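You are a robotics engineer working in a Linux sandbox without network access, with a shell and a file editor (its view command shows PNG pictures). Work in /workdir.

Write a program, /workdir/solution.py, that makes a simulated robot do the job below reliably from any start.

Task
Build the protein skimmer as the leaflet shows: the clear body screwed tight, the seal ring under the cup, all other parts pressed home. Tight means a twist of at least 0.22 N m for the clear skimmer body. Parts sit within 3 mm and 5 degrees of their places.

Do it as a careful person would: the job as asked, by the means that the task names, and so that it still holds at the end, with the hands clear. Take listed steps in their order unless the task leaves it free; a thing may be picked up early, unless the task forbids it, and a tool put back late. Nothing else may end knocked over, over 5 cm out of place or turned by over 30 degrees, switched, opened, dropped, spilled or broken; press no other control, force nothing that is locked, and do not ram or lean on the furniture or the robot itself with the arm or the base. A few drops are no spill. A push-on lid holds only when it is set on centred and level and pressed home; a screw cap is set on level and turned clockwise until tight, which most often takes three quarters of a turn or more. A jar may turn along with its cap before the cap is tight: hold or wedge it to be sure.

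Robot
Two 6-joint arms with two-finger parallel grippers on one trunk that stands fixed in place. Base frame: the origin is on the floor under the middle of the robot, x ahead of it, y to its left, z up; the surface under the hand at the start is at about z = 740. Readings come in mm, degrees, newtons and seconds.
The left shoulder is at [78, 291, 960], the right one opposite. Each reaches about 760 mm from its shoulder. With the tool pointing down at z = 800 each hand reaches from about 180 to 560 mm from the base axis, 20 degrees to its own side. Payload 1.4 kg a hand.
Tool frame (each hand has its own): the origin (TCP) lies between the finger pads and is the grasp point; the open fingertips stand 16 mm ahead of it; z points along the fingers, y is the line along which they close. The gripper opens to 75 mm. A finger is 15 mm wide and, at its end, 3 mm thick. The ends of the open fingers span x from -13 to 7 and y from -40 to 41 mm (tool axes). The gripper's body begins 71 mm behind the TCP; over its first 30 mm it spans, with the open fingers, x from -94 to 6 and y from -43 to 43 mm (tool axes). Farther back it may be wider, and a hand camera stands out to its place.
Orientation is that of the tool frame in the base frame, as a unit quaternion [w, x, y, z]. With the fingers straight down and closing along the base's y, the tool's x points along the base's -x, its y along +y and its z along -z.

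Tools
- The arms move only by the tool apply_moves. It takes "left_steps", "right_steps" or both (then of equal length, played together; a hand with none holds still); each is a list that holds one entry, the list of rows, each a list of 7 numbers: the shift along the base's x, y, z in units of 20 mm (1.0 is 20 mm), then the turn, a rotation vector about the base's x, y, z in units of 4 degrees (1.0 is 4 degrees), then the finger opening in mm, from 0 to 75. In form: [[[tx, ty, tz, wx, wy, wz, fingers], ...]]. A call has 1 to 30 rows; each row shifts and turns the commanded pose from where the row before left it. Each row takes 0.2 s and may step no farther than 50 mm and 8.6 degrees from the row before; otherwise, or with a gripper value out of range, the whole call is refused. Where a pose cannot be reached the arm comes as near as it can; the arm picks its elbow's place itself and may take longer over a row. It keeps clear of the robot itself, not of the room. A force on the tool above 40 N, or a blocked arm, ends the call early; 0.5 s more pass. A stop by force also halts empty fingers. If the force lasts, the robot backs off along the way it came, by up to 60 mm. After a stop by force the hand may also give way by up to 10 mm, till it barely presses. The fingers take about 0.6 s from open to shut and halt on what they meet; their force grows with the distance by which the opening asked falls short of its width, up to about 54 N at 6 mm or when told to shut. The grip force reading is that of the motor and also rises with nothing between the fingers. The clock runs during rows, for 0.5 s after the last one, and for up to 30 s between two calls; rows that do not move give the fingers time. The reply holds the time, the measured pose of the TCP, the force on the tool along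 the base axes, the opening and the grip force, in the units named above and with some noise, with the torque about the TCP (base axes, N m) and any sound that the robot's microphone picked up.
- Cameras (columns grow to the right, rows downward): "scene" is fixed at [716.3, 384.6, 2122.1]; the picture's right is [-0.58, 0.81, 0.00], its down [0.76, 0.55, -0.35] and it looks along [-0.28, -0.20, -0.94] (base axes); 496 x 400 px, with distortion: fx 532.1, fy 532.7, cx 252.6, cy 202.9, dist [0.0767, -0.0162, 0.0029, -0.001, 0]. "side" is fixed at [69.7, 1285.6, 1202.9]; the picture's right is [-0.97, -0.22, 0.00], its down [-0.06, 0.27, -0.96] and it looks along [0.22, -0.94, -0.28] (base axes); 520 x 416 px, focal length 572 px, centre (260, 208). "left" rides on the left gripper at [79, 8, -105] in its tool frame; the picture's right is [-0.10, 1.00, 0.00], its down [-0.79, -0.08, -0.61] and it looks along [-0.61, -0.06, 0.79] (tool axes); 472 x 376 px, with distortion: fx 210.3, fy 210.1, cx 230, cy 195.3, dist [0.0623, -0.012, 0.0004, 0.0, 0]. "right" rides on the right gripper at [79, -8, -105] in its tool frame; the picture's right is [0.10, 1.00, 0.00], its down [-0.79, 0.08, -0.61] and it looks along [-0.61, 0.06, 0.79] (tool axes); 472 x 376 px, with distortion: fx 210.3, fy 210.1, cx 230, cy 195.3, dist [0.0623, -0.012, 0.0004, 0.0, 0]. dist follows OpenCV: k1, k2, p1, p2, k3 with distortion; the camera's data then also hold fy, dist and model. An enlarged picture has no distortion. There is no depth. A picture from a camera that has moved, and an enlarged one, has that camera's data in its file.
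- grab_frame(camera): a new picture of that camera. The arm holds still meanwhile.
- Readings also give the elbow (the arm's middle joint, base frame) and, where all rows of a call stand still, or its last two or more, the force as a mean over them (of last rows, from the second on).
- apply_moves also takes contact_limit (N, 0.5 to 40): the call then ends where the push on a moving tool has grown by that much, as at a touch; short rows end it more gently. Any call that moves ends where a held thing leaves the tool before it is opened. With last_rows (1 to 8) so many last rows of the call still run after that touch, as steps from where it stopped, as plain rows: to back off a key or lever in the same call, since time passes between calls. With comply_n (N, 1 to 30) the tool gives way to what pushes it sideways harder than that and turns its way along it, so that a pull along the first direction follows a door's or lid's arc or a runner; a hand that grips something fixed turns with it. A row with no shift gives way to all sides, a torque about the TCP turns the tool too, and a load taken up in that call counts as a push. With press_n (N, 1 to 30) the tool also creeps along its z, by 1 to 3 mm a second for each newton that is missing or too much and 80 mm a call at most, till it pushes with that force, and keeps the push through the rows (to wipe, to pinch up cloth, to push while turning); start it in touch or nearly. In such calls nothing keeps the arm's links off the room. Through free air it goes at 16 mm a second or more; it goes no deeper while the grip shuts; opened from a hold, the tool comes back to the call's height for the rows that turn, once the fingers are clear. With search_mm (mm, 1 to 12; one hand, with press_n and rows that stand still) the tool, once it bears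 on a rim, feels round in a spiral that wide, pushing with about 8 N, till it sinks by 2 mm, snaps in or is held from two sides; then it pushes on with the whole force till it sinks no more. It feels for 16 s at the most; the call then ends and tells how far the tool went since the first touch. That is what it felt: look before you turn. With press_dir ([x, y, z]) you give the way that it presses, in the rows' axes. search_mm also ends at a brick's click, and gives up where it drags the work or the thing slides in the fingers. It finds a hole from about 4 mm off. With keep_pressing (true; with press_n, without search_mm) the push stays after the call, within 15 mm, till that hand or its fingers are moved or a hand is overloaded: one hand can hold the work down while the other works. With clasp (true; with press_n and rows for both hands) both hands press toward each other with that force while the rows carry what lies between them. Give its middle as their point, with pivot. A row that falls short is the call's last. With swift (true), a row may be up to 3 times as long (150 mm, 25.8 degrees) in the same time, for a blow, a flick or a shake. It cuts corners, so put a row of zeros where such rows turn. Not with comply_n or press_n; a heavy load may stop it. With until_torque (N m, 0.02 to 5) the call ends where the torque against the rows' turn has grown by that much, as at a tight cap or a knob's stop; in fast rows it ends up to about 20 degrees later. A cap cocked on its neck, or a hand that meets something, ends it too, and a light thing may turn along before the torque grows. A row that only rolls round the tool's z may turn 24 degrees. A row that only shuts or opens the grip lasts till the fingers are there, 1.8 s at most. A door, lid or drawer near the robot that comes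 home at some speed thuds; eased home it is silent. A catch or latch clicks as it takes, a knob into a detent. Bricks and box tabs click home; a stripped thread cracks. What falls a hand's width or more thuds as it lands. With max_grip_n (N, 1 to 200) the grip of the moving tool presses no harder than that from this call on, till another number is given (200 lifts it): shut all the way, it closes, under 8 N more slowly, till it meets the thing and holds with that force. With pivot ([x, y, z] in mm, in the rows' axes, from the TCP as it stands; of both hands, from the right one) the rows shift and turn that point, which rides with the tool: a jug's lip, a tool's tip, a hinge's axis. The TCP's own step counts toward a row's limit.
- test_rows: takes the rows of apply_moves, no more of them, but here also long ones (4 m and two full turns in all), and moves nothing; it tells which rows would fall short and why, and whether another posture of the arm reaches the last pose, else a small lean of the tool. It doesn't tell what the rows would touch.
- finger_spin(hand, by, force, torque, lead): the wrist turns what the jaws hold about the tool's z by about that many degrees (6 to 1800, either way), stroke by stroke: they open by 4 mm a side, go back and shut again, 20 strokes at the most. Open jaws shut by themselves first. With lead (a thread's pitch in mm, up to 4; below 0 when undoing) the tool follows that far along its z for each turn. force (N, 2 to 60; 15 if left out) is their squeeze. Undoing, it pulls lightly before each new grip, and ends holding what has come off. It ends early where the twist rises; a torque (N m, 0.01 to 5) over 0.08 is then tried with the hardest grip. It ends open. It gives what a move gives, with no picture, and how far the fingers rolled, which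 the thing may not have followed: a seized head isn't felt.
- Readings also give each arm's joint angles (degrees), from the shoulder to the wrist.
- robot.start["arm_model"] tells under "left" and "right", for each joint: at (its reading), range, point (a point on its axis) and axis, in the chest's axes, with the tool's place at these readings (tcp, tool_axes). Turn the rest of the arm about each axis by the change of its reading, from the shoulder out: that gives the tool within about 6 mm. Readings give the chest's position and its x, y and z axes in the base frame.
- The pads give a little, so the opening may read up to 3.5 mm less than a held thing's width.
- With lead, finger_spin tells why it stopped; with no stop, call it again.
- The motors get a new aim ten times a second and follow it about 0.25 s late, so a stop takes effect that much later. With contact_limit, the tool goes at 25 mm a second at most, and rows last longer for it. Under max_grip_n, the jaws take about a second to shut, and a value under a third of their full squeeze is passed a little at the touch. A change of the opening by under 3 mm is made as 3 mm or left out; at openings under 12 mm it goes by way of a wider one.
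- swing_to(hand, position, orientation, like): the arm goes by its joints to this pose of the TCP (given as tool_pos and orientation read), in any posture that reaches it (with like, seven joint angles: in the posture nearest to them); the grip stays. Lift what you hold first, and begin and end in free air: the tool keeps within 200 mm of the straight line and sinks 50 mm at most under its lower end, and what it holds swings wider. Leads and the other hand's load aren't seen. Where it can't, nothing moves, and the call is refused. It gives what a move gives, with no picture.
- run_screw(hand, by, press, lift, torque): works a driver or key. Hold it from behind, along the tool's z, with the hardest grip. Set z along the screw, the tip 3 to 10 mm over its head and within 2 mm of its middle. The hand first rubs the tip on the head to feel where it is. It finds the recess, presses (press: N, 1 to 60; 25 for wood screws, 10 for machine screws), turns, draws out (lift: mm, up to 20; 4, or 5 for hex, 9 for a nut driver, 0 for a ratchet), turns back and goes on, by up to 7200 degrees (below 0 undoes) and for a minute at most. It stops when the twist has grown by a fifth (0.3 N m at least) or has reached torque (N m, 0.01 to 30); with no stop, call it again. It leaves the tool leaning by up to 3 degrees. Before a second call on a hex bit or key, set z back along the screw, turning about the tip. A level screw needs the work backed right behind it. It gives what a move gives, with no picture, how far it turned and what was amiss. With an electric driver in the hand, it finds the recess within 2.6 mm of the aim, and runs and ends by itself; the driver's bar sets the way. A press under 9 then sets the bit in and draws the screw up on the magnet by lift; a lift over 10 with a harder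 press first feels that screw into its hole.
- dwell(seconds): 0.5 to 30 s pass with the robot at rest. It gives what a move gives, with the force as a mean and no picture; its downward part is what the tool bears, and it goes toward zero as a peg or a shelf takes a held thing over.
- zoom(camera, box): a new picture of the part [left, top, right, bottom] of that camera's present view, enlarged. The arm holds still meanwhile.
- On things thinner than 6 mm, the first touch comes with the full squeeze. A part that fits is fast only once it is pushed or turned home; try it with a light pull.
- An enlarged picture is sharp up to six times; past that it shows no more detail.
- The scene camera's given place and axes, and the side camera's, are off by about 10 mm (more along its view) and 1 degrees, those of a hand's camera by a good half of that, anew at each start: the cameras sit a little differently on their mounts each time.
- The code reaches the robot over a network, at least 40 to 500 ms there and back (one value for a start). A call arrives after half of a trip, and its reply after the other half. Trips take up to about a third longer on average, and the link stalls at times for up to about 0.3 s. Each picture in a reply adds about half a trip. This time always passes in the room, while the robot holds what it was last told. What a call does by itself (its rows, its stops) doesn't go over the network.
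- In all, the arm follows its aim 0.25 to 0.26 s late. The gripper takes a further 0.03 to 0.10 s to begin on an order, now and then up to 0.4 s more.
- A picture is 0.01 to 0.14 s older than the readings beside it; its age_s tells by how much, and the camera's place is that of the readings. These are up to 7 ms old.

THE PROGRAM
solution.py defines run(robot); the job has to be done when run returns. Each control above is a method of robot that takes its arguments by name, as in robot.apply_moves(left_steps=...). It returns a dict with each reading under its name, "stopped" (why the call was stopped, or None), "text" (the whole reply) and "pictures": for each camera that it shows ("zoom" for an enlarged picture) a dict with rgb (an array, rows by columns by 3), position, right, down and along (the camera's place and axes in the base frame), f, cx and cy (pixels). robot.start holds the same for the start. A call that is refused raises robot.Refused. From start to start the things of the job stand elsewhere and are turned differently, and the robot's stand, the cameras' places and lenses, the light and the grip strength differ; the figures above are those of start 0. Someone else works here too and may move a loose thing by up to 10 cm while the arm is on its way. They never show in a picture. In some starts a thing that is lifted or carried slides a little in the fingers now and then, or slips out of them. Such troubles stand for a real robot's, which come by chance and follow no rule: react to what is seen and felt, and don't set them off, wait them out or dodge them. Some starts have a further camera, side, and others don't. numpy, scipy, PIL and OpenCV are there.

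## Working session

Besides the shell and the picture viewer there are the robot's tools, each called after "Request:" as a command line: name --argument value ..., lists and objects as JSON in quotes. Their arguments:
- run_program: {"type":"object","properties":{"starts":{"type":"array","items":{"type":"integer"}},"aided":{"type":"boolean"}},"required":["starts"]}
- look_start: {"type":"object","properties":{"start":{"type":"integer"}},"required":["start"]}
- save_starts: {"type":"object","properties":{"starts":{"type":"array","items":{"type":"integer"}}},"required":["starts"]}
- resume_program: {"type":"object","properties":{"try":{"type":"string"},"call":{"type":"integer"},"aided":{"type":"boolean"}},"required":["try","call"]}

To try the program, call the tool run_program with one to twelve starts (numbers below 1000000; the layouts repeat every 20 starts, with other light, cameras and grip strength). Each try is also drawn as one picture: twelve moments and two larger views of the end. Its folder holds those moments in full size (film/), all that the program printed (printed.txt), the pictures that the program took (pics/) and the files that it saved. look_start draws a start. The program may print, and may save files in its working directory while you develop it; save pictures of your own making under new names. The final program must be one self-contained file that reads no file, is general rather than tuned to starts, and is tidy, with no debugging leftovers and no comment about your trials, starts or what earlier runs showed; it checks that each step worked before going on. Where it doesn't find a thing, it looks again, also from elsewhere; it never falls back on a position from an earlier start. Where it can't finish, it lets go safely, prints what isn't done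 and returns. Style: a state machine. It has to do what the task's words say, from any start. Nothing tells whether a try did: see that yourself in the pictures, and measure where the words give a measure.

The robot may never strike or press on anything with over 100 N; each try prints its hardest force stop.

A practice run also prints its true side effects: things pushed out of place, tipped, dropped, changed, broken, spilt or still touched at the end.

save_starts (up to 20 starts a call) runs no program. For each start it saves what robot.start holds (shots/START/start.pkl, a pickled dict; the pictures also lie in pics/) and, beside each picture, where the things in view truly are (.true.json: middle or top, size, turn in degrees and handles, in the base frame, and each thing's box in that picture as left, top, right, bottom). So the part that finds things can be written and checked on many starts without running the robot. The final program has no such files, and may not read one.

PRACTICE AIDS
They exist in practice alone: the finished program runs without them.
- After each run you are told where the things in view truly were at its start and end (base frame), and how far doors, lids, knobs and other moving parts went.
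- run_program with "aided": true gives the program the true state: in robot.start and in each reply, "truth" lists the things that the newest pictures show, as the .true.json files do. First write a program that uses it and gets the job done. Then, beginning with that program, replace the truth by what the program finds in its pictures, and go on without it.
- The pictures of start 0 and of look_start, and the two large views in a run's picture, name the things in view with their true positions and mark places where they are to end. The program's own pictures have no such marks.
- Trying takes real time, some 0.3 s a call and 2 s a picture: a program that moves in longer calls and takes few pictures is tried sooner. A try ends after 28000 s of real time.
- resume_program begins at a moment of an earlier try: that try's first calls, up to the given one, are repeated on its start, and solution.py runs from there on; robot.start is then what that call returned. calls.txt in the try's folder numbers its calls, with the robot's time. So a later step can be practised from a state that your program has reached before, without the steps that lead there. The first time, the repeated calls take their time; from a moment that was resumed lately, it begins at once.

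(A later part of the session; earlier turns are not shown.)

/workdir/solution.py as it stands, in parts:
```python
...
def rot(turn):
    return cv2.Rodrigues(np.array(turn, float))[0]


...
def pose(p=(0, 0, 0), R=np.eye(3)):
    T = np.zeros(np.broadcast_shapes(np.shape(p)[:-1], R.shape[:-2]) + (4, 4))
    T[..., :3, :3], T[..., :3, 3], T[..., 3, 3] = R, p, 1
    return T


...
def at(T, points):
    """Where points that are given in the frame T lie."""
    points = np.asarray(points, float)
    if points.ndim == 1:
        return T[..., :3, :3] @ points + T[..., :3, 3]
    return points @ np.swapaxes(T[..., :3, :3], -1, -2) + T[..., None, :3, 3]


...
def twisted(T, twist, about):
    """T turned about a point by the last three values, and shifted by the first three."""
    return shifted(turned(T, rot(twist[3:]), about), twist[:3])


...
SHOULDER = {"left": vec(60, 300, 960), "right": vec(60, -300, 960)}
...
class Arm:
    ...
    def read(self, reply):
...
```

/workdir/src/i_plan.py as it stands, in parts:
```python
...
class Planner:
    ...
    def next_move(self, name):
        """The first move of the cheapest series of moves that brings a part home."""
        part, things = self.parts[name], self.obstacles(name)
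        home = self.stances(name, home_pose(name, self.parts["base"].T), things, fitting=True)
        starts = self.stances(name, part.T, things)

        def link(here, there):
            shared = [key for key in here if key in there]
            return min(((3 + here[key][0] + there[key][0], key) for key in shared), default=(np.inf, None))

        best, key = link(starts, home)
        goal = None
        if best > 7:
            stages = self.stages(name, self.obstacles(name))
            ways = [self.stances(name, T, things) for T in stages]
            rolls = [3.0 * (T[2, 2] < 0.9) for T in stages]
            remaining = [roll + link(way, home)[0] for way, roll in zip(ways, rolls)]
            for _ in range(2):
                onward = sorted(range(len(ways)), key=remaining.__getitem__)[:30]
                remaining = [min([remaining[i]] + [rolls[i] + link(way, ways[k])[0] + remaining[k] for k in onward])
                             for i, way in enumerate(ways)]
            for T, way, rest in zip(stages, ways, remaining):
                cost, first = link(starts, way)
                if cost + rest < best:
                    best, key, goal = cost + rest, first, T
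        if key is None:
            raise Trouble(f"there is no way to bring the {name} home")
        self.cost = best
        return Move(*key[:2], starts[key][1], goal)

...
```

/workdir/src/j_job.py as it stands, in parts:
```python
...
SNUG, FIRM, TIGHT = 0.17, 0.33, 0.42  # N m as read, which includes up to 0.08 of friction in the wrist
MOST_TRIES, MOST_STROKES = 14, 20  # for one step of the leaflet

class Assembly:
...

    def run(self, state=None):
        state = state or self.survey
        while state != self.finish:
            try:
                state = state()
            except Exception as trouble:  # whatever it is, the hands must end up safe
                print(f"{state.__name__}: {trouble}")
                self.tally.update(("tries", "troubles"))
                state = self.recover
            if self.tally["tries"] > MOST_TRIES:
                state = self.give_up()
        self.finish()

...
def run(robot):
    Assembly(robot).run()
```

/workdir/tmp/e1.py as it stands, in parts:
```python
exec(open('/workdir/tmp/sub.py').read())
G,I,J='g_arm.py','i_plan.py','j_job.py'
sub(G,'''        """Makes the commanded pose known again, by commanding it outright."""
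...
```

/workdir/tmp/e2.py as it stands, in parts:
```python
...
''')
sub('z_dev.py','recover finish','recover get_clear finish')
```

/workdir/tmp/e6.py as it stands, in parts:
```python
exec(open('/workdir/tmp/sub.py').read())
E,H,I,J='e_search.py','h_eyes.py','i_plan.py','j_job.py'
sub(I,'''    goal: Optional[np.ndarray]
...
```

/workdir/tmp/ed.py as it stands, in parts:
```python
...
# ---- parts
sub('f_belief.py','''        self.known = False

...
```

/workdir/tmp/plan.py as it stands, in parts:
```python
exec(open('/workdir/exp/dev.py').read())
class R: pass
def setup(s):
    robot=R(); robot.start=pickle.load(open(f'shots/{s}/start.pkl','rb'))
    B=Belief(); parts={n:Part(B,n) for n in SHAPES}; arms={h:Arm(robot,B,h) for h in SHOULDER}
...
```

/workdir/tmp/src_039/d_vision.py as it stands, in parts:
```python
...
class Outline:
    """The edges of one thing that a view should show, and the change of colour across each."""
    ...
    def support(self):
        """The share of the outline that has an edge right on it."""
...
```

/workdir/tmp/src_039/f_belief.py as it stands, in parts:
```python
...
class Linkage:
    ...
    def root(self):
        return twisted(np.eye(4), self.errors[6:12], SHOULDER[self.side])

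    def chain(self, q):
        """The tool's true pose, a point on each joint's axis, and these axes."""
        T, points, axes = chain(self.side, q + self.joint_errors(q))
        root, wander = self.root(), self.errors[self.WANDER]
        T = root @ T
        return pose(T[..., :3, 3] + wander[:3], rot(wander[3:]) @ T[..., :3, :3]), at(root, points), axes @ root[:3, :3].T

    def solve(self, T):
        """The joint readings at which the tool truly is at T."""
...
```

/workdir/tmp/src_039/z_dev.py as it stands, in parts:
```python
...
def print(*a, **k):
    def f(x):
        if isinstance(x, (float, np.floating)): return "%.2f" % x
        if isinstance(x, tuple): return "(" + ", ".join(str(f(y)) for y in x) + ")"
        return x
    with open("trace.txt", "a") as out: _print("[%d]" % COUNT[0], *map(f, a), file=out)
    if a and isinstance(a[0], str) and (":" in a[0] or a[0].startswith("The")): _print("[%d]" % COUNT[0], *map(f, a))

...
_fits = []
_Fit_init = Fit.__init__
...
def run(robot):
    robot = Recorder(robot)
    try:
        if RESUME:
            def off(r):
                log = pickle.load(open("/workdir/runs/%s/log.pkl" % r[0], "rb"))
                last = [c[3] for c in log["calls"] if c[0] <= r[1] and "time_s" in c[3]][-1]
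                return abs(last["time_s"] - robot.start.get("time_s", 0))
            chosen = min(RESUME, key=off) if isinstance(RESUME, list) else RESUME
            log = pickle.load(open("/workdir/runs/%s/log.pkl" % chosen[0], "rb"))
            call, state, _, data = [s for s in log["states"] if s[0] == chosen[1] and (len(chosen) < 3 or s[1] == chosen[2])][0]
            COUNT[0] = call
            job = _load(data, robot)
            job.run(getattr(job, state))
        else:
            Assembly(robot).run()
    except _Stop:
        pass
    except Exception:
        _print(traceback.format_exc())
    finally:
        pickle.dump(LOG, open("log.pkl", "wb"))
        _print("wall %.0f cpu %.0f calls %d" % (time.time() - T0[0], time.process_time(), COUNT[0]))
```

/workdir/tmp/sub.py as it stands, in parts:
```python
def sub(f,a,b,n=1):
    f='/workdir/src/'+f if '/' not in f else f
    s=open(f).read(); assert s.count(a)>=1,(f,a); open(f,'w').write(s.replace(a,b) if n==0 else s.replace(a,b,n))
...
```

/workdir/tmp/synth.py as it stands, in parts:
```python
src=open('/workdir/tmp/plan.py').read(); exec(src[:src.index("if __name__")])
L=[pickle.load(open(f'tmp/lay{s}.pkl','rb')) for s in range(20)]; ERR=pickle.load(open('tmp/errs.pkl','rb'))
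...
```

```bash
cd /workdir && export OMP_NUM_THREADS=1 && cat > /tmp/e.py <<'E'
exec(open('/workdir/tmp/sub.py').read())
p='/workdir/src/i_plan.py'; s=open(p).read(); assert s.count("        self.cost = best\n")==2; open(p,'w').write(s.replace("        self.cost = best\n",""))
sub('j_job.py','''    def run(self, state=None):
        state = state or self.survey
''','''    def run(self):
        state = self.survey
''')
sub('j_job.py','MOST_TRIES, MOST_STROKES = 14, 20','MOST_TRIES, MOST_STROKES = 20, 20')
sub('z_dev.py','''            job.run(getattr(job, state))
''','''            def once():
                del job.survey
                return getattr(job, state)
            job.survey = once
            job.run()
''')
p='/workdir/tmp/plan.py'; s=open(p).read(); open(p,'w').write(s.replace("class R: pass\n","class R: pass\nPlanner.cost=0\n"))
E
python3 /tmp/e.py; ./build.sh src/[a-y]_*.py; python3 - <<'E'
import re,ast,collections
s=open('/workdir/solution.py').read()
t=ast.parse(s)
loads=collections.Counter(); stores=set()
for n in ast.walk(t):
    if isinstance(n,ast.Name): (loads.update([n.id]) if isinstance(n.ctx,ast.Load) else stores.add(n.id))
    elif isinstance(n,ast.Attribute): (loads.update(['.'+n.attr]) if isinstance(n.ctx,ast.Load) else stores.add('.'+n.attr))
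print([x for x in stores if not loads[x] and not loads['.'+x]])
print([n.name for n in ast.walk(t) if isinstance(n,(ast.FunctionDef,ast.ClassDef)) and not loads[n.name] and not loads['.'+n.name]])
for f in ast.walk(t):
    if isinstance(f,ast.FunctionDef):
        used={n.id for n in ast.walk(f) if isinstance(n,ast.Name) and isinstance(n.ctx,ast.Load)}
        st={n.id for n in ast.walk(f) if isinstance(n,ast.Name) and isinstance(n.ctx,ast.Store)}|{a.arg for a in f.args.args}
        if st-used-{'_','self'}: print(f.name,st-used-{'_','self'})
print([(i+1,len(l)) for i,l in enumerate(s.split('\n')) if len(l)>120], len(s.split('\n')))
print(re.findall(r'.*print\(.*',s))
E
grep -n "\.force\b\|\.count\b" solution.py; cat tmp/s1.txt | wc -l; grep -c FAIL tmp/s0.txt tmp/s1.txt; head -2 tmp/s0.txt
```

```text
['.force', 'TILT', '_']
['__len__']
[(1124, 122)] 2483
['                print(f"{state.__name__}: {trouble}")', '        print("Not fitted: " + ", ".join(self.todo) if self.todo else "The skimmer is built.")']
727:        self.support, self.count = outline.support(), len(outline)
1236:        self.force = np.array(reply.get(self.side + "_mean force", reply[self.side + "_ft_force"]))
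1263:            for n in itertools.count(1):
1
tmp/s0.txt:1
tmp/s1.txt:0
4 edge 316 cost 108 plate:L30 body:FAIL ring:R40 cup:R40 lid:L40 pipe:L20 knob:L40 tube:FAIL muffler:R110>L50
```

```bash
cd /workdir && grep -n "\.count\b\|\.force\b" src/z_dev.py tmp/*.py exp/common.py | cut -c1-220 | head; sed -n 1,94p src/z_dev.py | cut -c1-220
```

```text
src/z_dev.py:71:                                  support=best.support, surprise=best.surprise, count=best.count))
src/z_dev.py:72:        _seen.append("%s%s%s %.2f/%.0f/%d/%.1f" % ("*" if group else "", part.name, "" if result == SEEN else "!" + result, best.support, best.surprise, best.count, norm(best.twist[:3])))
tmp/d_old.py:194:        self.support, self.count = outline.support(), len(outline)
tmp/ev.py:31:        R[n].append((f.support,g.support if g and g.count>30 else np.nan,e,r==MISSING,rg==SEEN,s['call'],run))
tmp/sub.py:3:    s=open(f).read(); assert s.count(a)>=1,(f,a); open(f,'w').write(s.replace(a,b) if n==0 else s.replace(a,b,n))
tmp/z.py:71:                                  support=best.support, surprise=best.surprise, count=best.count))
tmp/z.py:72:        _seen.append("%s%s%s %.2f/%.0f/%d/%.1f" % ("*" if group else "", part.name, "" if result == SEEN else "!" + result, best.support, best.surprise, best.count, norm(best.twist[:3])))
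# ---- development wrapper (not in the final program)
import pickle, time, io, os, traceback
np.set_printoptions(precision=2, suppress=True, linewidth=200, legacy="1.25")
RESUME = None
STOP_AT = None
#OPTIONS
LOG = {"calls": [], "sights": [], "states": []}
COUNT = [0]
TRUTH = {}
NAMES={'skimmer base':'base','black seal ring':'ring','red bubble plate':'plate','clear skimmer body':'body','collection cup':'cup','red cup lid':'lid','grey drain pipe':'pipe','red level knob':'knob','blue air tube':'tu
_print = print
def print(*a, **k):
    def f(x):
        if isinstance(x, (float, np.floating)): return "%.2f" % x
        if isinstance(x, tuple): return "(" + ", ".join(str(f(y)) for y in x) + ")"
        return x
    with open("trace.txt", "a") as out: _print("[%d]" % COUNT[0], *map(f, a), file=out)
    if a and isinstance(a[0], str) and (":" in a[0] or a[0].startswith("The")): _print("[%d]" % COUNT[0], *map(f, a))

class Recorder:
    def __init__(self, robot):
        self._robot, self.start, self.Refused = robot, robot.start, robot.Refused
    def __getattr__(self, name):
        if name.startswith("_"): raise AttributeError(name)
        def call(**kw):
            reply = getattr(self._robot, name)(**kw)
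            COUNT[0] += 1
            slim = {k: v for k, v in reply.items() if k != "pictures"}
            slim["pictures"] = {c: {k: v for k, v in p.items() if k != "rgb"} for c, p in reply.get("pictures", {}).items()}
            LOG["calls"].append((COUNT[0], name, kw, slim))
            for t in reply.get("truth") or []:
                if t["name"] in NAMES: TRUTH[NAMES[t["name"]]] = t
            if name not in ("zoom", "grab_frame"):
                side = kw.get("hand") or ("left" if "left_steps" in kw else "right")
                rows = kw.get(side + "_steps", [[]])[0]
                extra = {k: v for k, v in reply.items() if "sound" in k or "heard" in k}
                print("   ~", name[:5], side[0], len(rows), "t%.0f" % reply["time_s"], np.array(reply[side + "_tool_pos"]), "F", np.array(reply[side + "_ft_force"]),
                      "M", np.array(reply[side + "_ft_torque"]), "w", reply[side + "_width"], reply[side + "_grasp_force"], (reply["stopped"] or "")[:70], extra or "", [l for l in reply["text"].split("\n") if "out of rea
            return reply
        return call

class _P(pickle.Pickler):
    def persistent_id(self, o):
        if isinstance(o, type) and globals().get(o.__name__) is o and o.__module__ == Assembly.__module__: return ("class", o.__name__)
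        if isinstance(o, Recorder): return ("robot", 0)
        if isinstance(o, np.ndarray) and o.ndim == 3 and o.size > 100000: return ("none", 0)
        if isinstance(o, list):
            for n, s in SHAPES.items():
                if o is s: return ("shape", n)
def _load(data, robot):
    class U(pickle.Unpickler):
        def persistent_load(self, i):
            return {"class": lambda: globals()[i[1]], "robot": lambda: robot, "none": lambda: None, "shape": lambda: SHAPES[i[1]]}[i[0]]()
    return U(io.BytesIO(data)).load()

_fits = []
_Fit_init = Fit.__init__
def _fit(self, *a, **k):
    _Fit_init(self, *a, **k); _fits.append(self)
Fit.__init__ = _fit
_sight = Eyes.sight
def _logged_sight(self, view, camera, part, *a, **k):
    del _fits[:]
    C, T0 = camera.T.copy(), part.T.copy()
    world = [(p.name, p.T.copy(), 0) for p in self.parts.values() if p.known and p is not part] + [("fingers", m.fingers.T.copy(), m.width) for m in self.arms.values() if m.fingers is not part]
    result = _sight(self, view, camera, part, *a, **k)
    best = max(_fits, key=lambda f: f.support - f.surprise / 200) if _fits else None
    group = bool(a and a[0] or k.get("group"))
    if best is not None:
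        LOG["sights"].append(dict(call=COUNT[0], world=world, cam=camera.name, part=part.name, group=group, result=result, C=C, T0=T0, T=best.T, width=self.arms[camera.name].width if camera.name in self.arms else 0,
                                  support=best.support, surprise=best.surprise, count=best.count))
        _seen.append("%s%s%s %.2f/%.0f/%d/%.1f" % ("*" if group else "", part.name, "" if result == SEEN else "!" + result, best.support, best.surprise, best.count, norm(best.twist[:3])))
    else: _seen.append(part.name + "-")
    return result
_seen = []
Eyes.sight = _logged_sight
def _wrap_look(name):
    inner = getattr(Eyes, name)
    def outer(self, cam, *a, **k):
        del _seen[:]
        r = inner(self, cam, *a, **k)
        print("   o", name, cam, "; ".join(_seen))
        return r
    setattr(Eyes, name, outer)
for _n in ("look", "glance", "examine"): _wrap_look(_n)

JOB = [None]
_follow = Arm.follow_up
def _follow_up(self, reply, options):
    try: return _follow(self, reply, options)
    finally:
        job = JOB[0]
        if job and job.part and job.part.name in SEATS and self is job.arm and job.misfit()[0] < 8 and job.misfit()[1] < 30: print("        misfit", job.misfit())
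Arm.follow_up = _follow_up
```

```bash
cd /workdir && export OMP_NUM_THREADS=1 && cat > /tmp/e.py <<'E'
exec(open('/workdir/tmp/sub.py').read())
sub('d_vision.py','self.support, self.count = outline.support(), len(outline)','self.support = outline.support()')
sub('g_arm.py','''        self.force = np.array(reply.get(self.side + "_mean force", reply[self.side + "_ft_force"]))
''','')
sub('f_belief.py','''        return twisted(np.eye(4), self.errors[6:12], SHOULDER[self.side])
''','''        return twisted(np.eye(4), np.r_[self.errors[self.SHIFT], self.errors[self.TILT]], SHOULDER[self.side])
''')
sub('f_belief.py','''        T = root @ T
        return pose(T[..., :3, 3] + wander[:3], rot(wander[3:]) @ T[..., :3, :3]), at(root, points), axes @ root[:3, :3].T
''','''        T = root @ T
        T = pose(T[..., :3, 3] + wander[:3], rot(wander[3:]) @ T[..., :3, :3])
        return T, at(root, points), axes @ root[:3, :3].T
''')
sub('z_dev.py','''    _Fit_init(self, *a, **k); _fits.append(self)
''','''    _Fit_init(self, *a, **k); _fits.append(self); self.count = _count[0]
_count = [0]
_support = Outline.support
def _counted(self):
    _count[0] = len(self); return _support(self)
Outline.support = _counted
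''')
E
python3 /tmp/e.py; ./build.sh src/[a-y]_*.py; rm -rf tmp/src_040; cp -r src tmp/src_040; tail -5 solution.py; grep -c "pickle\|open(" solution.py
```

```text
        print("Not fitted: " + ", ".join(self.todo) if self.todo else "The skimmer is built.")


def run(robot):
    Assembly(robot).run()
0
```

Request:
run_program --starts '[62,63,64,65,66,67,68,69,70,71,72,73]'

```text
start 62: the program ran to its end; ended at 1148 s after 591 calls; force stops 0; side effects: none; picture: runs/040_start62/film.png
truly, at the start (base frame, mm): skimmer base middle [290.0, 31.0, 773.0], turned -152.0 degrees; black seal ring middle [514.0, -179.0, 761.0], turned -87.0 degrees; red bubble plate middle [342.0, 233.0, 750.0], turned -143.0 degrees; clear skimmer body middle [508.0, 69.0, 773.0], turned -10.0 degrees; collection cup middle [313.0, -276.0, 771.0], turned -97.0 degrees; red cup lid middle [225.0, -289.0, 753.0], turned 105.0 degrees; grey drain pipe middle [272.0, 351.0, 797.0], turned -106.0 degrees; red level knob middle [382.0, 373.0, 754.0], turned -29.0 degrees; blue air tube middle [518.0, -261.0, 800.0], turned -87.0 degrees; white air muffler middle [198.0, -102.0, 753.0], turned -32.0 degrees; skimmer parts holder middle [516.0, -209.0, 754.0], turned -87.0 degrees
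truly, at the end (base frame, mm): skimmer base middle [290.0, 31.0, 773.0], turned -153.0 degrees; black seal ring middle [290.0, 31.0, 893.0], turned 21.0 degrees; red bubble plate middle [290.0, 31.0, 798.0], turned -175.0 degrees; clear skimmer body middle [290.0, 31.0, 842.0], turned -28.0 degrees; collection cup middle [290.0, 31.0, 926.0], turned -50.0 degrees; red cup lid middle [290.0, 31.0, 964.0], turned 71.0 degrees; grey drain pipe middle [230.0, 0.0, 826.0], turned 147.0 degrees; red level knob middle [230.0, 0.0, 881.0], turned -141.0 degrees; blue air tube middle [349.0, 62.0, 840.0], turned 163.0 degrees; white air muffler middle [349.0, 62.0, 897.0], turned -117.0 degrees
line_up: the left arm was stopped: out of reach
The skimmer is built.

start 63: the program ran to its end; ended at 813 s after 566 calls; force stops 0; side effects: none; picture: runs/040_start63/film.png
truly, at the start (base frame, mm): skimmer base middle [469.0, 130.0, 773.0], turned 9.0 degrees; black seal ring middle [522.0, -171.0, 761.0], turned -92.0 degrees; red bubble plate middle [341.0, -28.0, 750.0], turned 76.0 degrees; clear skimmer body middle [649.0, 331.0, 773.0], turned 117.0 degrees; collection cup middle [463.0, -349.0, 771.0], turned 64.0 degrees; red cup lid middle [526.0, -67.0, 753.0], turned 72.0 degrees; grey drain pipe middle [364.0, 395.0, 797.0], turned -121.0 degrees; red level knob middle [443.0, -45.0, 754.0], turned 122.0 degrees; blue air tube middle [520.0, -253.0, 800.0], turned -92.0 degrees; white air muffler middle [568.0, -374.0, 753.0], turned 130.0 degrees; skimmer parts holder middle [522.0, -201.0, 754.0], turned -92.0 degrees
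truly, at the end (base frame, mm): skimmer base middle [317.0, 118.0, 773.0], turned 90.0 degrees; black seal ring middle [317.0, 118.0, 893.0], turned -19.0 degrees; red bubble plate middle [317.0, 118.0, 798.0], turned 85.0 degrees; clear skimmer body middle [317.0, 118.0, 842.0], turned 75.0 degrees; collection cup middle [317.0, 118.0, 926.0], turned 125.0 degrees; red cup lid middle [317.0, 118.0, 964.0], turned 81.0 degrees; grey drain pipe middle [316.0, 186.0, 826.0], turned -107.0 degrees; red level knob middle [316.0, 186.0, 881.0], turned 95.0 degrees; blue air tube middle [317.0, 52.0, 840.0], turned -70.0 degrees; white air muffler middle [317.0, 52.0, 897.0], turned -55.0 degrees
The skimmer is built.

start 64: the program ran to its end; ended at 779 s after 522 calls; force stops 0; side effects: none; picture: runs/040_start64/film.png
truly, at the start (base frame, mm): skimmer base middle [433.0, -98.0, 773.0], turned 140.0 degrees; black seal ring middle [568.0, -265.0, 761.0], turned -86.0 degrees; red bubble plate middle [357.0, 70.0, 750.0], turned 113.0 degrees; clear skimmer body middle [495.0, 140.0, 773.0], turned -146.0 degrees; collection cup middle [610.0, -559.0, 771.0], turned 111.0 degrees; red cup lid middle [616.0, -19.0, 753.0], turned 91.0 degrees; grey drain pipe middle [546.0, 332.0, 797.0], turned -74.0 degrees; red level knob middle [377.0, 150.0, 754.0], turned 29.0 degrees; blue air tube middle [573.0, -347.0, 800.0], turned -86.0 degrees; white air muffler middle [374.0, -437.0, 753.0], turned -169.0 degrees
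truly, at the end (base frame, mm): skimmer base middle [433.0, -98.0, 773.0], turned 140.0 degrees; black seal ring middle [433.0, -98.0, 893.0], turned -57.0 degrees; red bubble plate middle [433.0, -98.0, 798.0], turned 93.0 degrees; clear skimmer body middle [433.0, -98.0, 842.0], turned 72.0 degrees; collection cup middle [433.0, -98.0, 926.0], turned 170.0 degrees; red cup lid middle [433.0, -98.0, 964.0], turned 70.0 degrees; grey drain pipe middle [380.0, -55.0, 826.0], turned -127.0 degrees; red level knob middle [380.0, -55.0, 881.0], turned -103.0 degrees; blue air tube middle [484.0, -140.0, 840.0], turned -38.0 degrees; white air muffler middle [484.0, -140.0, 897.0], turned -61.0 degrees
The skimmer is built.

start 65: the program ran to its end; ended at 986 s after 613 calls; force stops 0; side effects: none; picture: runs/040_start65/film.png
truly, at the start (base frame, mm): skimmer base middle [441.0, 159.0, 773.0], turned -76.0 degrees; black seal ring middle [436.0, -134.0, 761.0], turned -90.0 degrees; red bubble plate middle [252.0, -52.0, 750.0], turned 145.0 degrees; clear skimmer body middle [272.0, 323.0, 773.0], turned 64.0 degrees; collection cup middle [320.0, -423.0, 771.0], turned 156.0 degrees; red cup lid middle [356.0, -4.0, 753.0], turned -119.0 degrees; grey drain pipe middle [391.0, 314.0, 797.0], turned -62.0 degrees; red level knob middle [278.0, 24.0, 754.0], turned 34.0 degrees; blue air tube middle [436.0, -216.0, 800.0], turned -90.0 degrees; white air muffler middle [339.0, -155.0, 753.0], turned -106.0 degrees; skimmer parts holder middle [436.0, -164.0, 754.0], turned -90.0 degrees; leaflet middle [690.0, 97.0, 873.0], turned -88.0 degrees
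truly, at the end (base frame, mm): skimmer base middle [285.0, 140.0, 773.0], turned 135.0 degrees; black seal ring middle [285.0, 141.0, 893.0], turned 108.0 degrees; red bubble plate middle [285.0, 140.0, 798.0], turned 178.0 degrees; clear skimmer body middle [285.0, 140.0, 842.0], turned -53.0 degrees; collection cup middle [285.0, 140.0, 926.0], turned -99.0 degrees; red cup lid middle [285.0, 140.0, 964.0], turned -109.0 degrees; grey drain pipe middle [237.0, 188.0, 826.0], turned 13.0 degrees; red level knob middle [237.0, 188.0, 881.0], turned -166.0 degrees; blue air tube middle [332.0, 94.0, 840.0], turned 160.0 degrees; white air muffler middle [332.0, 94.0, 897.0], turned 6.0 degrees
reach: the lid is not where it was
The skimmer is built.

start 66: the program ran to its end; ended at 887 s after 625 calls; force stops 0; side effects: none; picture: runs/040_start66/film.png
truly, at the start (base frame, mm): skimmer base middle [345.0, 33.0, 773.0], turned 20.0 degrees; black seal ring middle [536.0, -41.0, 761.0], turned -106.0 degrees; red bubble plate middle [493.0, 236.0, 750.0], turned -112.0 degrees; clear skimmer body middle [328.0, 257.0, 773.0], turned -17.0 degrees; collection cup middle [483.0, -254.0, 771.0], turned 136.0 degrees; red cup lid middle [275.0, -295.0, 753.0], turned 154.0 degrees; grey drain pipe middle [498.0, 501.0, 797.0], turned -115.0 degrees; red level knob middle [285.0, 170.0, 754.0], turned 5.0 degrees; blue air tube middle [514.0, -119.0, 800.0], turned -106.0 degrees; white air muffler middle [280.0, -136.0, 753.0], turned -93.0 degrees
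truly, at the end (base frame, mm): skimmer base middle [345.0, 34.0, 773.0], turned 20.0 degrees; black seal ring middle [345.0, 34.0, 893.0], turned -52.0 degrees; red bubble plate middle [345.0, 34.0, 798.0], turned -139.0 degrees; clear skimmer body middle [345.0, 34.0, 842.0], turned 108.0 degrees; collection cup middle [345.0, 34.0, 926.0], turned -174.0 degrees; red cup lid middle [345.0, 34.0, 964.0], turned -81.0 degrees; grey drain pipe middle [409.0, 57.0, 826.0], turned 171.0 degrees; red level knob middle [409.0, 57.0, 881.0], turned 57.0 degrees; blue air tube middle [283.0, 11.0, 840.0], turned 120.0 degrees; white air muffler middle [283.0, 11.0, 897.0], turned 100.0 degrees
reach: the plate is not where it was
The skimmer is built.

start 67: the program ran to its end; ended at 919 s after 616 calls; force stops 0; side effects: none; picture: runs/040_start67/film.png
truly, at the start (base frame, mm): skimmer base middle [538.0, -93.0, 773.0], turned 78.0 degrees; black seal ring middle [468.0, -274.0, 761.0], turned -97.0 degrees; red bubble plate middle [358.0, 89.0, 750.0], turned -72.0 degrees; clear skimmer body middle [508.0, 171.0, 773.0], turned -61.0 degrees; collection cup middle [350.0, -509.0, 771.0], turned -16.0 degrees; red cup lid middle [332.0, -18.0, 753.0], turned 70.0 degrees; grey drain pipe middle [634.0, 226.0, 797.0], turned -99.0 degrees; red level knob middle [409.0, -109.0, 754.0], turned -94.0 degrees; blue air tube middle [458.0, -355.0, 800.0], turned -97.0 degrees; white air muffler middle [530.0, -429.0, 753.0], turned -104.0 degrees; skimmer parts holder middle [465.0, -304.0, 754.0], turned -97.0 degrees
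truly, at the end (base frame, mm): skimmer base middle [329.0, -162.0, 773.0], turned -91.0 degrees; black seal ring middle [329.0, -162.0, 893.0], turned -54.0 degrees; red bubble plate middle [329.0, -162.0, 798.0], turned -37.0 degrees; clear skimmer body middle [329.0, -162.0, 842.0], turned -47.0 degrees; collection cup middle [329.0, -162.0, 926.0], turned 39.0 degrees; red cup lid middle [329.0, -162.0, 964.0], turned 50.0 degrees; grey drain pipe middle [328.0, -230.0, 826.0], turned -130.0 degrees; red level knob middle [328.0, -230.0, 881.0], turned -110.0 degrees; blue air tube middle [331.0, -96.0, 840.0], turned -31.0 degrees; white air muffler middle [331.0, -96.0, 897.0], turned 134.0 degrees
The skimmer is built.

start 68: the program ran to its end; ended at 1030 s after 659 calls; force stops 0; side effects: none; picture: runs/040_start68/film.png
truly, at the start (base frame, mm): skimmer base middle [444.0, 5.0, 773.0], turned -67.0 degrees; black seal ring middle [358.0, -266.0, 761.0], turned -56.0 degrees; red bubble plate middle [267.0, -131.0, 750.0], turned -11.0 degrees; clear skimmer body middle [606.0, 386.0, 773.0], turned -140.0 degrees; collection cup middle [580.0, -488.0, 771.0], turned 150.0 degrees; red cup lid middle [305.0, 45.0, 753.0], turned -116.0 degrees; grey drain pipe middle [521.0, 224.0, 797.0], turned -57.0 degrees; red level knob middle [454.0, 315.0, 754.0], turned 175.0 degrees; blue air tube middle [404.0, -333.0, 800.0], turned -56.0 degrees; white air muffler middle [572.0, -110.0, 753.0], turned -112.0 degrees; skimmer parts holder middle [374.0, -290.0, 754.0], turned -56.0 degrees
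truly, at the end (base frame, mm): skimmer base middle [355.0, -78.0, 773.0], turned 105.0 degrees; black seal ring middle [268.0, -68.0, 742.0], turned -164.0 degrees; red bubble plate middle [355.0, -78.0, 798.0], turned -35.0 degrees; clear skimmer body middle [355.0, -78.0, 842.0], turned 144.0 degrees; collection cup middle [355.0, -78.0, 926.0], turned -125.0 degrees; red cup lid middle [355.0, -78.0, 963.0], turned -142.0 degrees; grey drain pipe middle [338.0, -12.0, 826.0], turned 93.0 degrees; red level knob middle [338.0, -12.0, 881.0], turned -135.0 degrees; blue air tube middle [372.0, -142.0, 840.0], turned -85.0 degrees; white air muffler middle [372.0, -142.0, 897.0], turned -75.0 degrees; skimmer parts holder middle [372.0, -291.0, 754.0], turned -57.0 degrees
feel: the cup does not go in
The skimmer is built.

start 69: the program ran to its end; ended at 864 s after 596 calls; force stops 0; side effects: none; picture: runs/040_start69/film.png
truly, at the start (base frame, mm): skimmer base middle [349.0, -31.0, 773.0], turned -24.0 degrees; black seal ring middle [346.0, -223.0, 761.0], turned -67.0 degrees; red bubble plate middle [403.0, 416.0, 750.0], turned 123.0 degrees; clear skimmer body middle [530.0, 255.0, 773.0], turned 51.0 degrees; collection cup middle [393.0, -452.0, 771.0], turned 1.0 degrees; red cup lid middle [523.0, -191.0, 753.0], turned 82.0 degrees; grey drain pipe middle [312.0, 308.0, 797.0], turned -102.0 degrees; red level knob middle [196.0, 15.0, 754.0], turned -162.0 degrees; blue air tube middle [378.0, -298.0, 800.0], turned -67.0 degrees; white air muffler middle [236.0, -390.0, 753.0], turned -15.0 degrees; skimmer parts holder middle [358.0, -250.0, 754.0], turned -67.0 degrees; leaflet middle [693.0, -136.0,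 873.0], turned -95.0 degrees
truly, at the end (base frame, mm): skimmer base middle [283.0, -37.0, 773.0], turned 74.0 degrees; black seal ring middle [282.0, -37.0, 893.0], turned 11.0 degrees; red bubble plate middle [283.0, -37.0, 798.0], turned 43.0 degrees; clear skimmer body middle [283.0, -37.0, 842.0], turned 165.0 degrees; collection cup middle [283.0, -37.0, 926.0], turned 74.0 degrees; red cup lid middle [283.0, -37.0, 964.0], turned 116.0 degrees; grey drain pipe middle [301.0, 28.0, 826.0], turned -88.0 degrees; red level knob middle [301.0, 28.0, 881.0], turned 177.0 degrees; blue air tube middle [265.0, -101.0, 840.0], turned -106.0 degrees; white air muffler middle [265.0, -101.0, 897.0], turned 118.0 degrees; skimmer parts holder middle [355.0, -250.0, 754.0], turned -68.0 degrees
reach: the right arm was stopped: out of reach
The skimmer is built.

start 70: the program ran to its end; ended at 932 s after 699 calls; force stops 0; side effects: none; picture: runs/040_start70/film.png
truly, at the start (base frame, mm): skimmer base middle [409.0, -75.0, 773.0], turned -127.0 degrees; black seal ring middle [324.0, -251.0, 761.0], turned -88.0 degrees; red bubble plate middle [217.0, -47.0, 750.0], turned 4.0 degrees; clear skimmer body middle [262.0, 459.0, 773.0], turned 108.0 degrees; collection cup middle [441.0, -506.0, 771.0], turned -138.0 degrees; red cup lid middle [227.0, -377.0, 753.0], turned -73.0 degrees; grey drain pipe middle [307.0, 341.0, 797.0], turned -52.0 degrees; red level knob middle [403.0, 102.0, 754.0], turned 49.0 degrees; blue air tube middle [328.0, -333.0, 800.0], turned -88.0 degrees; white air muffler middle [330.0, -411.0, 753.0], turned 18.0 degrees; skimmer parts holder middle [326.0, -281.0, 754.0], turned -88.0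 degrees
truly, at the end (base frame, mm): skimmer base middle [344.0, -43.0, 773.0], turned 74.0 degrees; black seal ring middle [344.0, -43.0, 893.0], turned 23.0 degrees; red bubble plate middle [344.0, -43.0, 798.0], turned -78.0 degrees; clear skimmer body middle [344.0, -43.0, 842.0], turned -32.0 degrees; collection cup middle [344.0, -43.0, 926.0], turned -59.0 degrees; red cup lid middle [344.0, -43.0, 964.0], turned 57.0 degrees; grey drain pipe middle [363.0, 23.0, 826.0], turned -49.0 degrees; red level knob middle [363.0, 23.0, 881.0], turned 95.0 degrees; blue air tube middle [327.0, -106.0, 840.0], turned -120.0 degrees; white air muffler middle [327.0, -106.0, 897.0], turned -49.0 degrees; skimmer parts holder middle [323.0, -279.0, 754.0], turned -91.0 degrees
line_up: the cup has slipped out of the fingers
The skimmer is built.

start 71: the program ran to its end; ended at 928 s after 591 calls; force stops 0; side effects: none; picture: runs/040_start71/film.png
truly, at the start (base frame, mm): skimmer base middle [455.0, 78.0, 773.0], turned -30.0 degrees; black seal ring middle [485.0, -93.0, 761.0], turned -83.0 degrees; red bubble plate middle [435.0, 440.0, 750.0], turned -144.0 degrees; clear skimmer body middle [413.0, 273.0, 773.0], turned -147.0 degrees; collection cup middle [364.0, -126.0, 771.0], turned -42.0 degrees; red cup lid middle [660.0, -309.0, 753.0], turned 70.0 degrees; grey drain pipe middle [523.0, 380.0, 797.0], turned -59.0 degrees; red level knob middle [607.0, 42.0, 754.0], turned 3.0 degrees; blue air tube middle [495.0, -174.0, 800.0], turned -83.0 degrees; white air muffler middle [505.0, -320.0, 753.0], turned -110.0 degrees; skimmer parts holder middle [489.0, -123.0, 754.0], turned -83.0 degrees
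truly, at the end (base frame, mm): skimmer base middle [327.0, 41.0, 773.0], turned 90.0 degrees; black seal ring middle [326.0, 40.0, 893.0], turned -31.0 degrees; red bubble plate middle [327.0, 41.0, 798.0], turned 157.0 degrees; clear skimmer body middle [327.0, 41.0, 842.0], turned -155.0 degrees; collection cup middle [327.0, 41.0, 926.0], turned -39.0 degrees; red cup lid middle [327.0, 41.0, 964.0], turned 125.0 degrees; grey drain pipe middle [326.0, 109.0, 826.0], turned -133.0 degrees; red level knob middle [326.0, 109.0, 881.0], turned -34.0 degrees; blue air tube middle [327.0, -25.0, 840.0], turned -99.0 degrees; white air muffler middle [327.0, -25.0, 897.0], turned -54.0 degrees
reach: the base is not where it was
The skimmer is built.

start 72: the program ran to its end; ended at 993 s after 676 calls; force stops 0; side effects: none; picture: runs/040_start72/film.png
truly, at the start (base frame, mm): skimmer base middle [568.0, 85.0, 773.0], turned 119.0 degrees; black seal ring middle [404.0, -51.0, 761.0], turned -92.0 degrees; red bubble plate middle [355.0, 128.0, 750.0], turned -14.0 degrees; clear skimmer body middle [541.0, 351.0, 773.0], turned 72.0 degrees; collection cup middle [523.0, -355.0, 771.0], turned 70.0 degrees; red cup lid middle [465.0, -215.0, 753.0], turned 98.0 degrees; grey drain pipe middle [628.0, 423.0, 797.0], turned -68.0 degrees; red level knob middle [399.0, 218.0, 754.0], turned 53.0 degrees; blue air tube middle [401.0, -133.0, 800.0], turned -92.0 degrees; white air muffler middle [628.0, -197.0, 753.0], turned 80.0 degrees; skimmer parts holder middle [403.0, -81.0, 754.0], turned -92.0 degrees
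truly, at the end (base frame, mm): skimmer base middle [445.0, 122.0, 773.0], turned 63.0 degrees; black seal ring middle [445.0, 123.0, 893.0], turned -107.0 degrees; red bubble plate middle [445.0, 122.0, 798.0], turned -4.0 degrees; clear skimmer body middle [445.0, 122.0, 842.0], turned 152.0 degrees; collection cup middle [445.0, 122.0, 926.0], turned 150.0 degrees; red cup lid middle [445.0, 122.0, 964.0], turned 162.0 degrees; grey drain pipe middle [476.0, 183.0, 826.0], turned -125.0 degrees; red level knob middle [476.0, 183.0, 881.0], turned 57.0 degrees; blue air tube middle [416.0, 63.0, 840.0], turned -147.0 degrees; white air muffler middle [416.0, 63.0, 897.0], turned -53.0 degrees
The skimmer is built.

start 73: the program ran to its end; ended at 1007 s after 632 calls; force stops 0; side effects: none; picture: runs/040_start73/film.png
truly, at the start (base frame, mm): skimmer base middle [509.0, 38.0, 773.0], turned -2.0 degrees; black seal ring middle [428.0, -263.0, 761.0], turned -117.0 degrees; red bubble plate middle [616.0, 345.0, 750.0], turned 143.0 degrees; clear skimmer body middle [436.0, 186.0, 773.0], turned -79.0 degrees; collection cup middle [583.0, -396.0, 771.0], turned -105.0 degrees; red cup lid middle [492.0, -462.0, 753.0], turned -177.0 degrees; grey drain pipe middle [372.0, 357.0, 797.0], turned -79.0 degrees; red level knob middle [554.0, 147.0, 754.0], turned -78.0 degrees; blue air tube middle [391.0, -336.0, 800.0], turned -117.0 degrees; white air muffler middle [532.0, -203.0, 753.0], turned -154.0 degrees; skimmer parts holder middle [414.0, -290.0, 754.0], turned -117.0 degrees
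truly, at the end (base frame, mm): skimmer base middle [329.0, 40.0, 773.0], turned 90.0 degrees; black seal ring middle [329.0, 39.0, 893.0], turned -43.0 degrees; red bubble plate middle [329.0, 40.0, 798.0], turned 84.0 degrees; clear skimmer body middle [329.0, 40.0, 842.0], turned -162.0 degrees; collection cup middle [329.0, 40.0, 926.0], turned -38.0 degrees; red cup lid middle [329.0, 40.0, 964.0], turned -110.0 degrees; grey drain pipe middle [329.0, 108.0, 826.0], turned -49.0 degrees; red level knob middle [329.0, 108.0, 881.0], turned -137.0 degrees; blue air tube middle [329.0, -26.0, 840.0], turned -135.0 degrees; white air muffler middle [329.0, -26.0, 897.0], turned -61.0 degrees
The skimmer is built.
```

```bash
cd /workdir; cat runs/040_start68/printed.txt; ls runs/040_start68 runs/040_start68/film; grep -n "search_mm" runs/040_start68/calls.txt | cut -c1-200; sed -n 335,420p runs/040_start68/calls.txt | cut -c1-110; grep -c FAIL tmp/s0.txt tmp/s1.txt; wc -l tmp/s0.txt tmp/s1.txt
```

```text
feel: the cup does not go in
The skimmer is built.
runs/040_start68:
calls.txt
film
film.png
pics
printed.txt
solution.py

runs/040_start68/film:
00_0s.png
01_34s.png
02_82s.png
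03_122s.png
04_178s.png
05_254s.png
06_356s.png
07_491s.png
08_675s.png
09_792s.png
10_926s.png
11_1030s.png
335 524.4 s apply_moves
336 524.6 s zoom
337 527.1 s apply_moves
338 527.3 s zoom
339 529.8 s apply_moves
340 532.1 s apply_moves
341 532.3 s zoom
342 534.8 s apply_moves
343 535.0 s zoom
344 537.2 s apply_moves
345 538.5 s apply_moves
346 541.2 s apply_moves
347 543.5 s apply_moves
348 545.8 s apply_moves
349 548.1 s apply_moves
350 549.5 s apply_moves
351 552.6 s apply_moves
352 554.3 s apply_moves
353 555.4 s apply_moves
354 558.5 s apply_moves
355 560.2 s apply_moves
356 561.5 s apply_moves
357 563.4 s apply_moves
358 563.6 s zoom
359 564.0 s zoom
360 564.6 s zoom
361 565.1 s zoom
362 569.7 s apply_moves
363 569.9 s grab_frame
364 570.3 s zoom
365 571.3 s apply_moves
366 571.5 s zoom
367 574.0 s apply_moves
368 576.3 s apply_moves
369 576.5 s zoom
370 578.9 s apply_moves
371 581.2 s apply_moves
372 583.5 s apply_moves
373 583.7 s zoom
374 585.7 s apply_moves
375 588.0 s apply_moves
376 588.2 s zoom
377 593.7 s apply_moves
378 593.9 s zoom
379 594.3 s zoom
380 598.5 s apply_moves
381 598.7 s grab_frame
382 599.2 s zoom
383 599.7 s zoom
384 602.2 s apply_moves
385 604.5 s apply_moves
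386 606.8 s apply_moves
387 607.0 s zoom
388 607.4 s zoom
389 610.7 s apply_moves
390 611.8 s apply_moves
391 612.7 s apply_moves
392 630.2 s apply_moves
393 631.2 s swing_to
394 633.3 s apply_moves
395 637.2 s apply_moves
396 641.2 s apply_moves
397 641.4 s zoom
398 641.8 s zoom
399 642.1 s zoom
400 642.5 s zoom
401 642.8 s zoom
402 643.1 s zoom
403 643.4 s zoom
404 643.8 s zoom
405 647.8 s apply_moves
406 648.0 s zoom
407 648.4 s zoom
408 653.2 s apply_moves
409 653.4 s grab_frame
410 653.9 s zoom
411 654.3 s zoom
412 656.8 s apply_moves
413 659.1 s apply_moves
414 661.5 s apply_moves
415 661.6 s zoom
416 662.1 s zoom
417 665.4 s apply_moves
418 666.6 s apply_moves
419 667.9 s apply_moves
420 669.2 s apply_moves
tmp/s0.txt:2
tmp/s1.txt:3
   54 tmp/s0.txt
   56 tmp/s1.txt
  110 total
```

View /workdir/runs/040_start68/film.png

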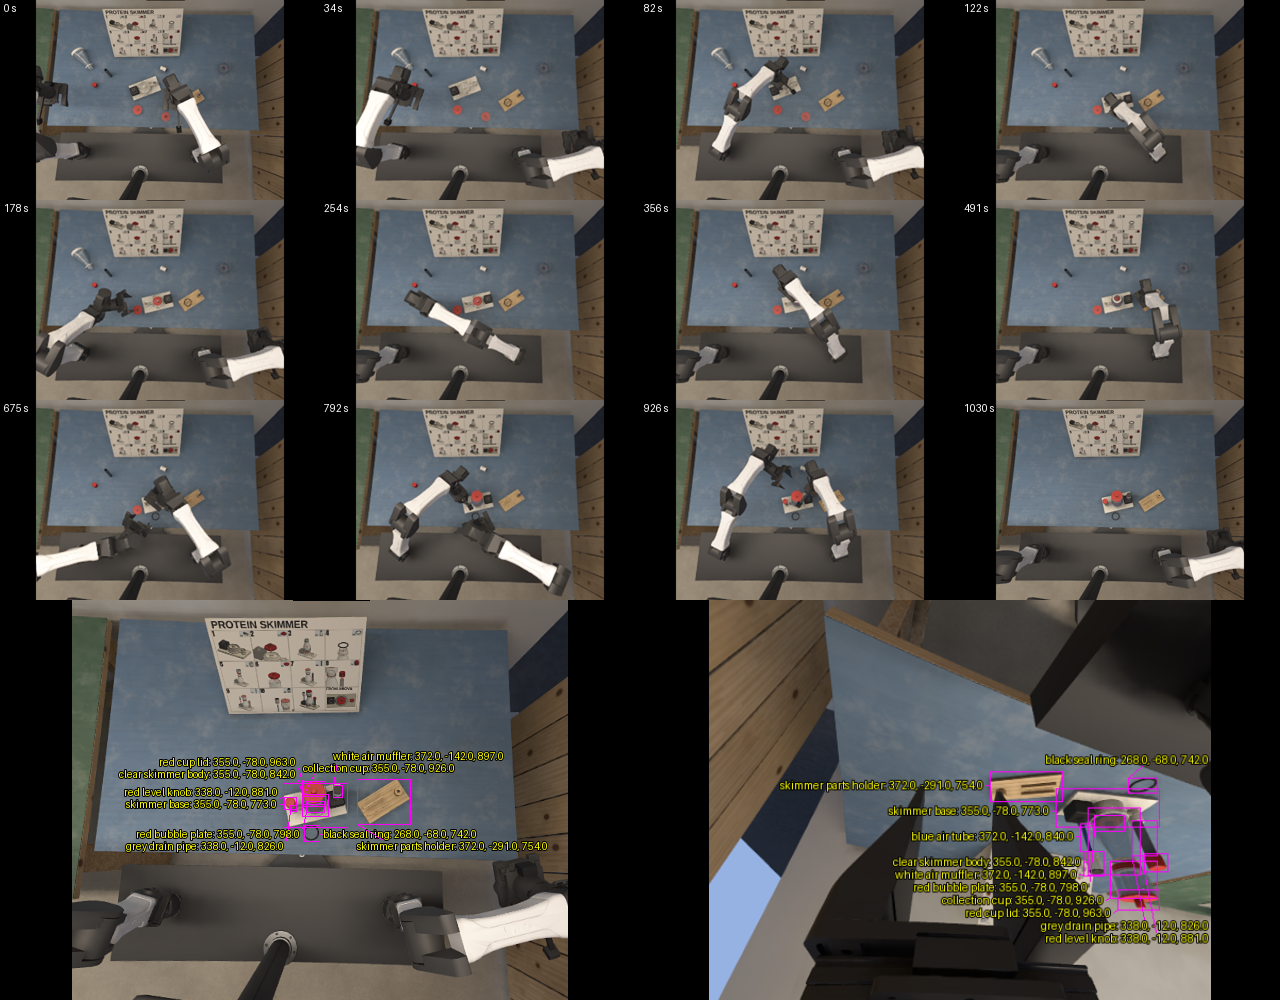

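```bash
cd /workdir && sed -n 305,335p runs/040_start68/calls.txt | tr '\n' ';'; ls runs/040_start68/pics | grep -v json | sed -n '150,230p' | tr '\n' ' '; cat tmp/ov.py | head -30; grep FAIL tmp/s0.txt tmp/s1.txt
```

```text
305 481.6 s zoom;306 484.1 s apply_moves;307 486.4 s apply_moves;308 488.7 s apply_moves;309 488.9 s zoom;310 490.7 s apply_moves;311 492.0 s apply_moves;312 494.3 s apply_moves;313 494.5 s zoom;314 498.0 s apply_moves;315 498.2 s zoom;316 498.5 s zoom;317 502.6 s apply_moves;318 502.8 s grab_frame;319 503.3 s zoom;320 503.7 s zoom;321 506.2 s apply_moves;322 508.6 s apply_moves;323 510.9 s apply_moves;324 511.1 s zoom;325 511.5 s zoom;326 513.2 s apply_moves;327 515.5 s apply_moves;328 515.7 s zoom;329 516.1 s zoom;330 516.7 s zoom;331 517.1 s zoom;332 517.5 s zoom;333 517.9 s zoom;334 521.9 s apply_moves;335 524.4 s apply_moves;443_zoom.png 444_zoom.png 445_zoom.png 446_zoom.png 447_zoom.png 448_zoom.png 449_zoom.png 450_zoom.png 452_zoom.png 453_zoom.png 455_left.png 456_zoom.png 457_zoom.png 461_zoom.png 462_zoom.png 470_zoom.png 471_zoom.png 473_zoom.png 474_zoom.png 477_right.png 478_zoom.png 480_zoom.png 482_zoom.png 487_zoom.png 490_zoom.png 492_zoom.png 493_zoom.png 496_left.png 497_zoom.png 498_zoom.png 500_zoom.png 501_zoom.png 504_zoom.png 505_zoom.png 514_zoom.png 515_zoom.png 516_zoom.png 517_zoom.png 520_left.png 521_zoom.png 523_zoom.png 525_zoom.png 529_zoom.png 532_zoom.png 534_zoom.png 535_zoom.png 537_right.png 538_zoom.png 539_zoom.png 542_zoom.png 543_zoom.png 547_zoom.png 548_zoom.png 552_zoom.png 553_zoom.png 558_zoom.png 559_zoom.png 568_zoom.png 569_zoom.png 570_zoom.png 571_zoom.png 574_left.png 575_zoom.png 577_zoom.png 580_zoom.png 585_zoom.png 588_zoom.png 590_zoom.png 591_zoom.png 593_right.png 594_zoom.png 595_zoom.png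 598_zoom.png 599_zoom.png 601_zoom.png 602_zoom.png 611_zoom.png 612_zoom.png 613_zoom.png 614_zoom.png 618_right.png exec(open('/workdir/exp/dev.py').read())
os.path.exists("/workdir/tmp/a.png") and os.remove("/workdir/tmp/a.png")
ims=[]; sc=float(os.environ.get('SC',1.5))
for a in sys.argv[1:]:
    if 'start' in a: run=a; log=run_log(run); continue
    ims.append(overlay(run,log,int(a.rstrip('r')),sc,a.endswith('r')))
sheet(ims,int(os.environ.get('COLS',2 if len(ims)<=4 else 3)))
tmp/s0.txt:4 edge 316 cost 108 plate:L30 body:FAIL ring:R40 cup:R40 lid:L40 pipe:L20 knob:L40 tube:FAIL muffler:R110>L50
tmp/s0.txt:124 edge 316 cost 84 L0->(390,60,90) plate:L0 body:FAIL ring:R40 cup:R20 lid:R20 pipe:L10 knob:L20 tube:R40 muffler:R110>R40
tmp/s1.txt:1012 edge 264 cost 113 plate:L30 body:FAIL ring:L40 cup:R10>L40 lid:R0>L40 pipe:L40 knob:L30 tube:R50 muffler:R100>L50
tmp/s1.txt:1032 edge 264 cost 111 plate:L30 body:FAIL ring:L30 cup:R10>L40 lid:R0>L40 pipe:L40 knob:L20 tube:R50 muffler:R100>R50
tmp/s1.txt:1052 edge 264 cost 112 plate:L30 body:FAIL ring:L40 cup:R10>L40 lid:R0>L40 pipe:L40 knob:L10 tube:R50 muffler:R110>R50
```

```bash
cd /workdir && ls runs/040_start68/pics | grep -v json | sed -n '1,150p' | tr '\n' ' ' | cut -c1-2200; cat > tmp/pics.py <<'E'
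import sys,glob,cv2,numpy as np,os
run=sys.argv[1]; ims=[]
for c in sys.argv[2:]:
    f=[x for x in glob.glob(f'/workdir/runs/{run}/pics/{int(c):03d}_*.png')]
    im=cv2.resize(cv2.imread(f[0]),(400,320)) if f else np.zeros((320,400,3),np.uint8)
    cv2.putText(im,c,(4,16),0,.6,(0,255,255),2); ims.append(im)
n=int(os.environ.get('COLS',4))
while len(ims)%n: ims.append(ims[0]*0)
cv2.imwrite('/workdir/tmp/a.png',np.vstack([np.hstack(ims[i:i+n]) for i in range(0,len(ims),n)]))
E
python3 tmp/pics.py 040_start68 324 325 328 329 330 331 332 333 343 358 359 360 361 387 388 416
```

```text
000_left.png 000_right.png 000_scene.png 000_side.png 006_zoom.png 007_zoom.png 008_zoom.png 009_zoom.png 010_zoom.png 011_zoom.png 012_zoom.png 013_zoom.png 014_zoom.png 015_scene.png 016_zoom.png 017_zoom.png 018_zoom.png 020_zoom.png 021_zoom.png 022_zoom.png 024_zoom.png 025_zoom.png 026_zoom.png 028_zoom.png 029_zoom.png 030_zoom.png 031_zoom.png 032_zoom.png 035_left.png 037_left.png 040_left.png 042_left.png 045_zoom.png 046_zoom.png 048_right.png 051_right.png 053_right.png 056_right.png 060_left.png 061_zoom.png 063_zoom.png 065_zoom.png 070_zoom.png 074_zoom.png 077_zoom.png 078_left.png 086_zoom.png 090_right.png 091_zoom.png 093_zoom.png 097_zoom.png 101_zoom.png 104_zoom.png 107_zoom.png 108_zoom.png 110_left.png 111_zoom.png 112_zoom.png 117_zoom.png 118_zoom.png 121_zoom.png 122_zoom.png 132_zoom.png 133_zoom.png 134_zoom.png 135_zoom.png 139_left.png 140_zoom.png 142_zoom.png 146_zoom.png 151_zoom.png 155_zoom.png 157_zoom.png 158_left.png 165_zoom.png 169_right.png 170_zoom.png 172_zoom.png 176_zoom.png 181_zoom.png 183_zoom.png 187_zoom.png 190_zoom.png 191_right.png 199_zoom.png 201_right.png 202_zoom.png 204_zoom.png 207_zoom.png 212_zoom.png 215_zoom.png 218_zoom.png 219_zoom.png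 221_left.png 222_zoom.png 223_zoom.png 226_zoom.png 227_zoom.png 229_zoom.png 230_zoom.png 234_zoom.png 235_zoom.png 237_zoom.png 238_zoom.png 246_zoom.png 261_zoom.png 273_zoom.png 336_zoom.png 337_zoom.png 339_right.png 340_zoom.png 342_zoom.png 345_zoom.png 349_zoom.png 354_zoom.png 356_zoom.png 357_zoom.png 359_left.png 360_zoom.png 361_zoom.png 365_zoom.png 366_zoom.png 369_zoom.png 370_zoom.png 371_zoom.png 373_zoom.png 374_zoom.png 375_zoom.png 378_zoom.png 380_zoom.png 383_zoom.png 385_zoom.png 401_zoom.png 402_zoom.png 403_zoom.png 404_zoom.png 406_right.png 407_zoom.png 409_zoom.png 413_zoom.png 417_zoom.png 420_zoom.png 422_zoom.png 423_zoom.png 425_left.png 426_zoom.png 427_zoom.png 432_zoom.png 433_zoom.png 443_zoom.png 
```

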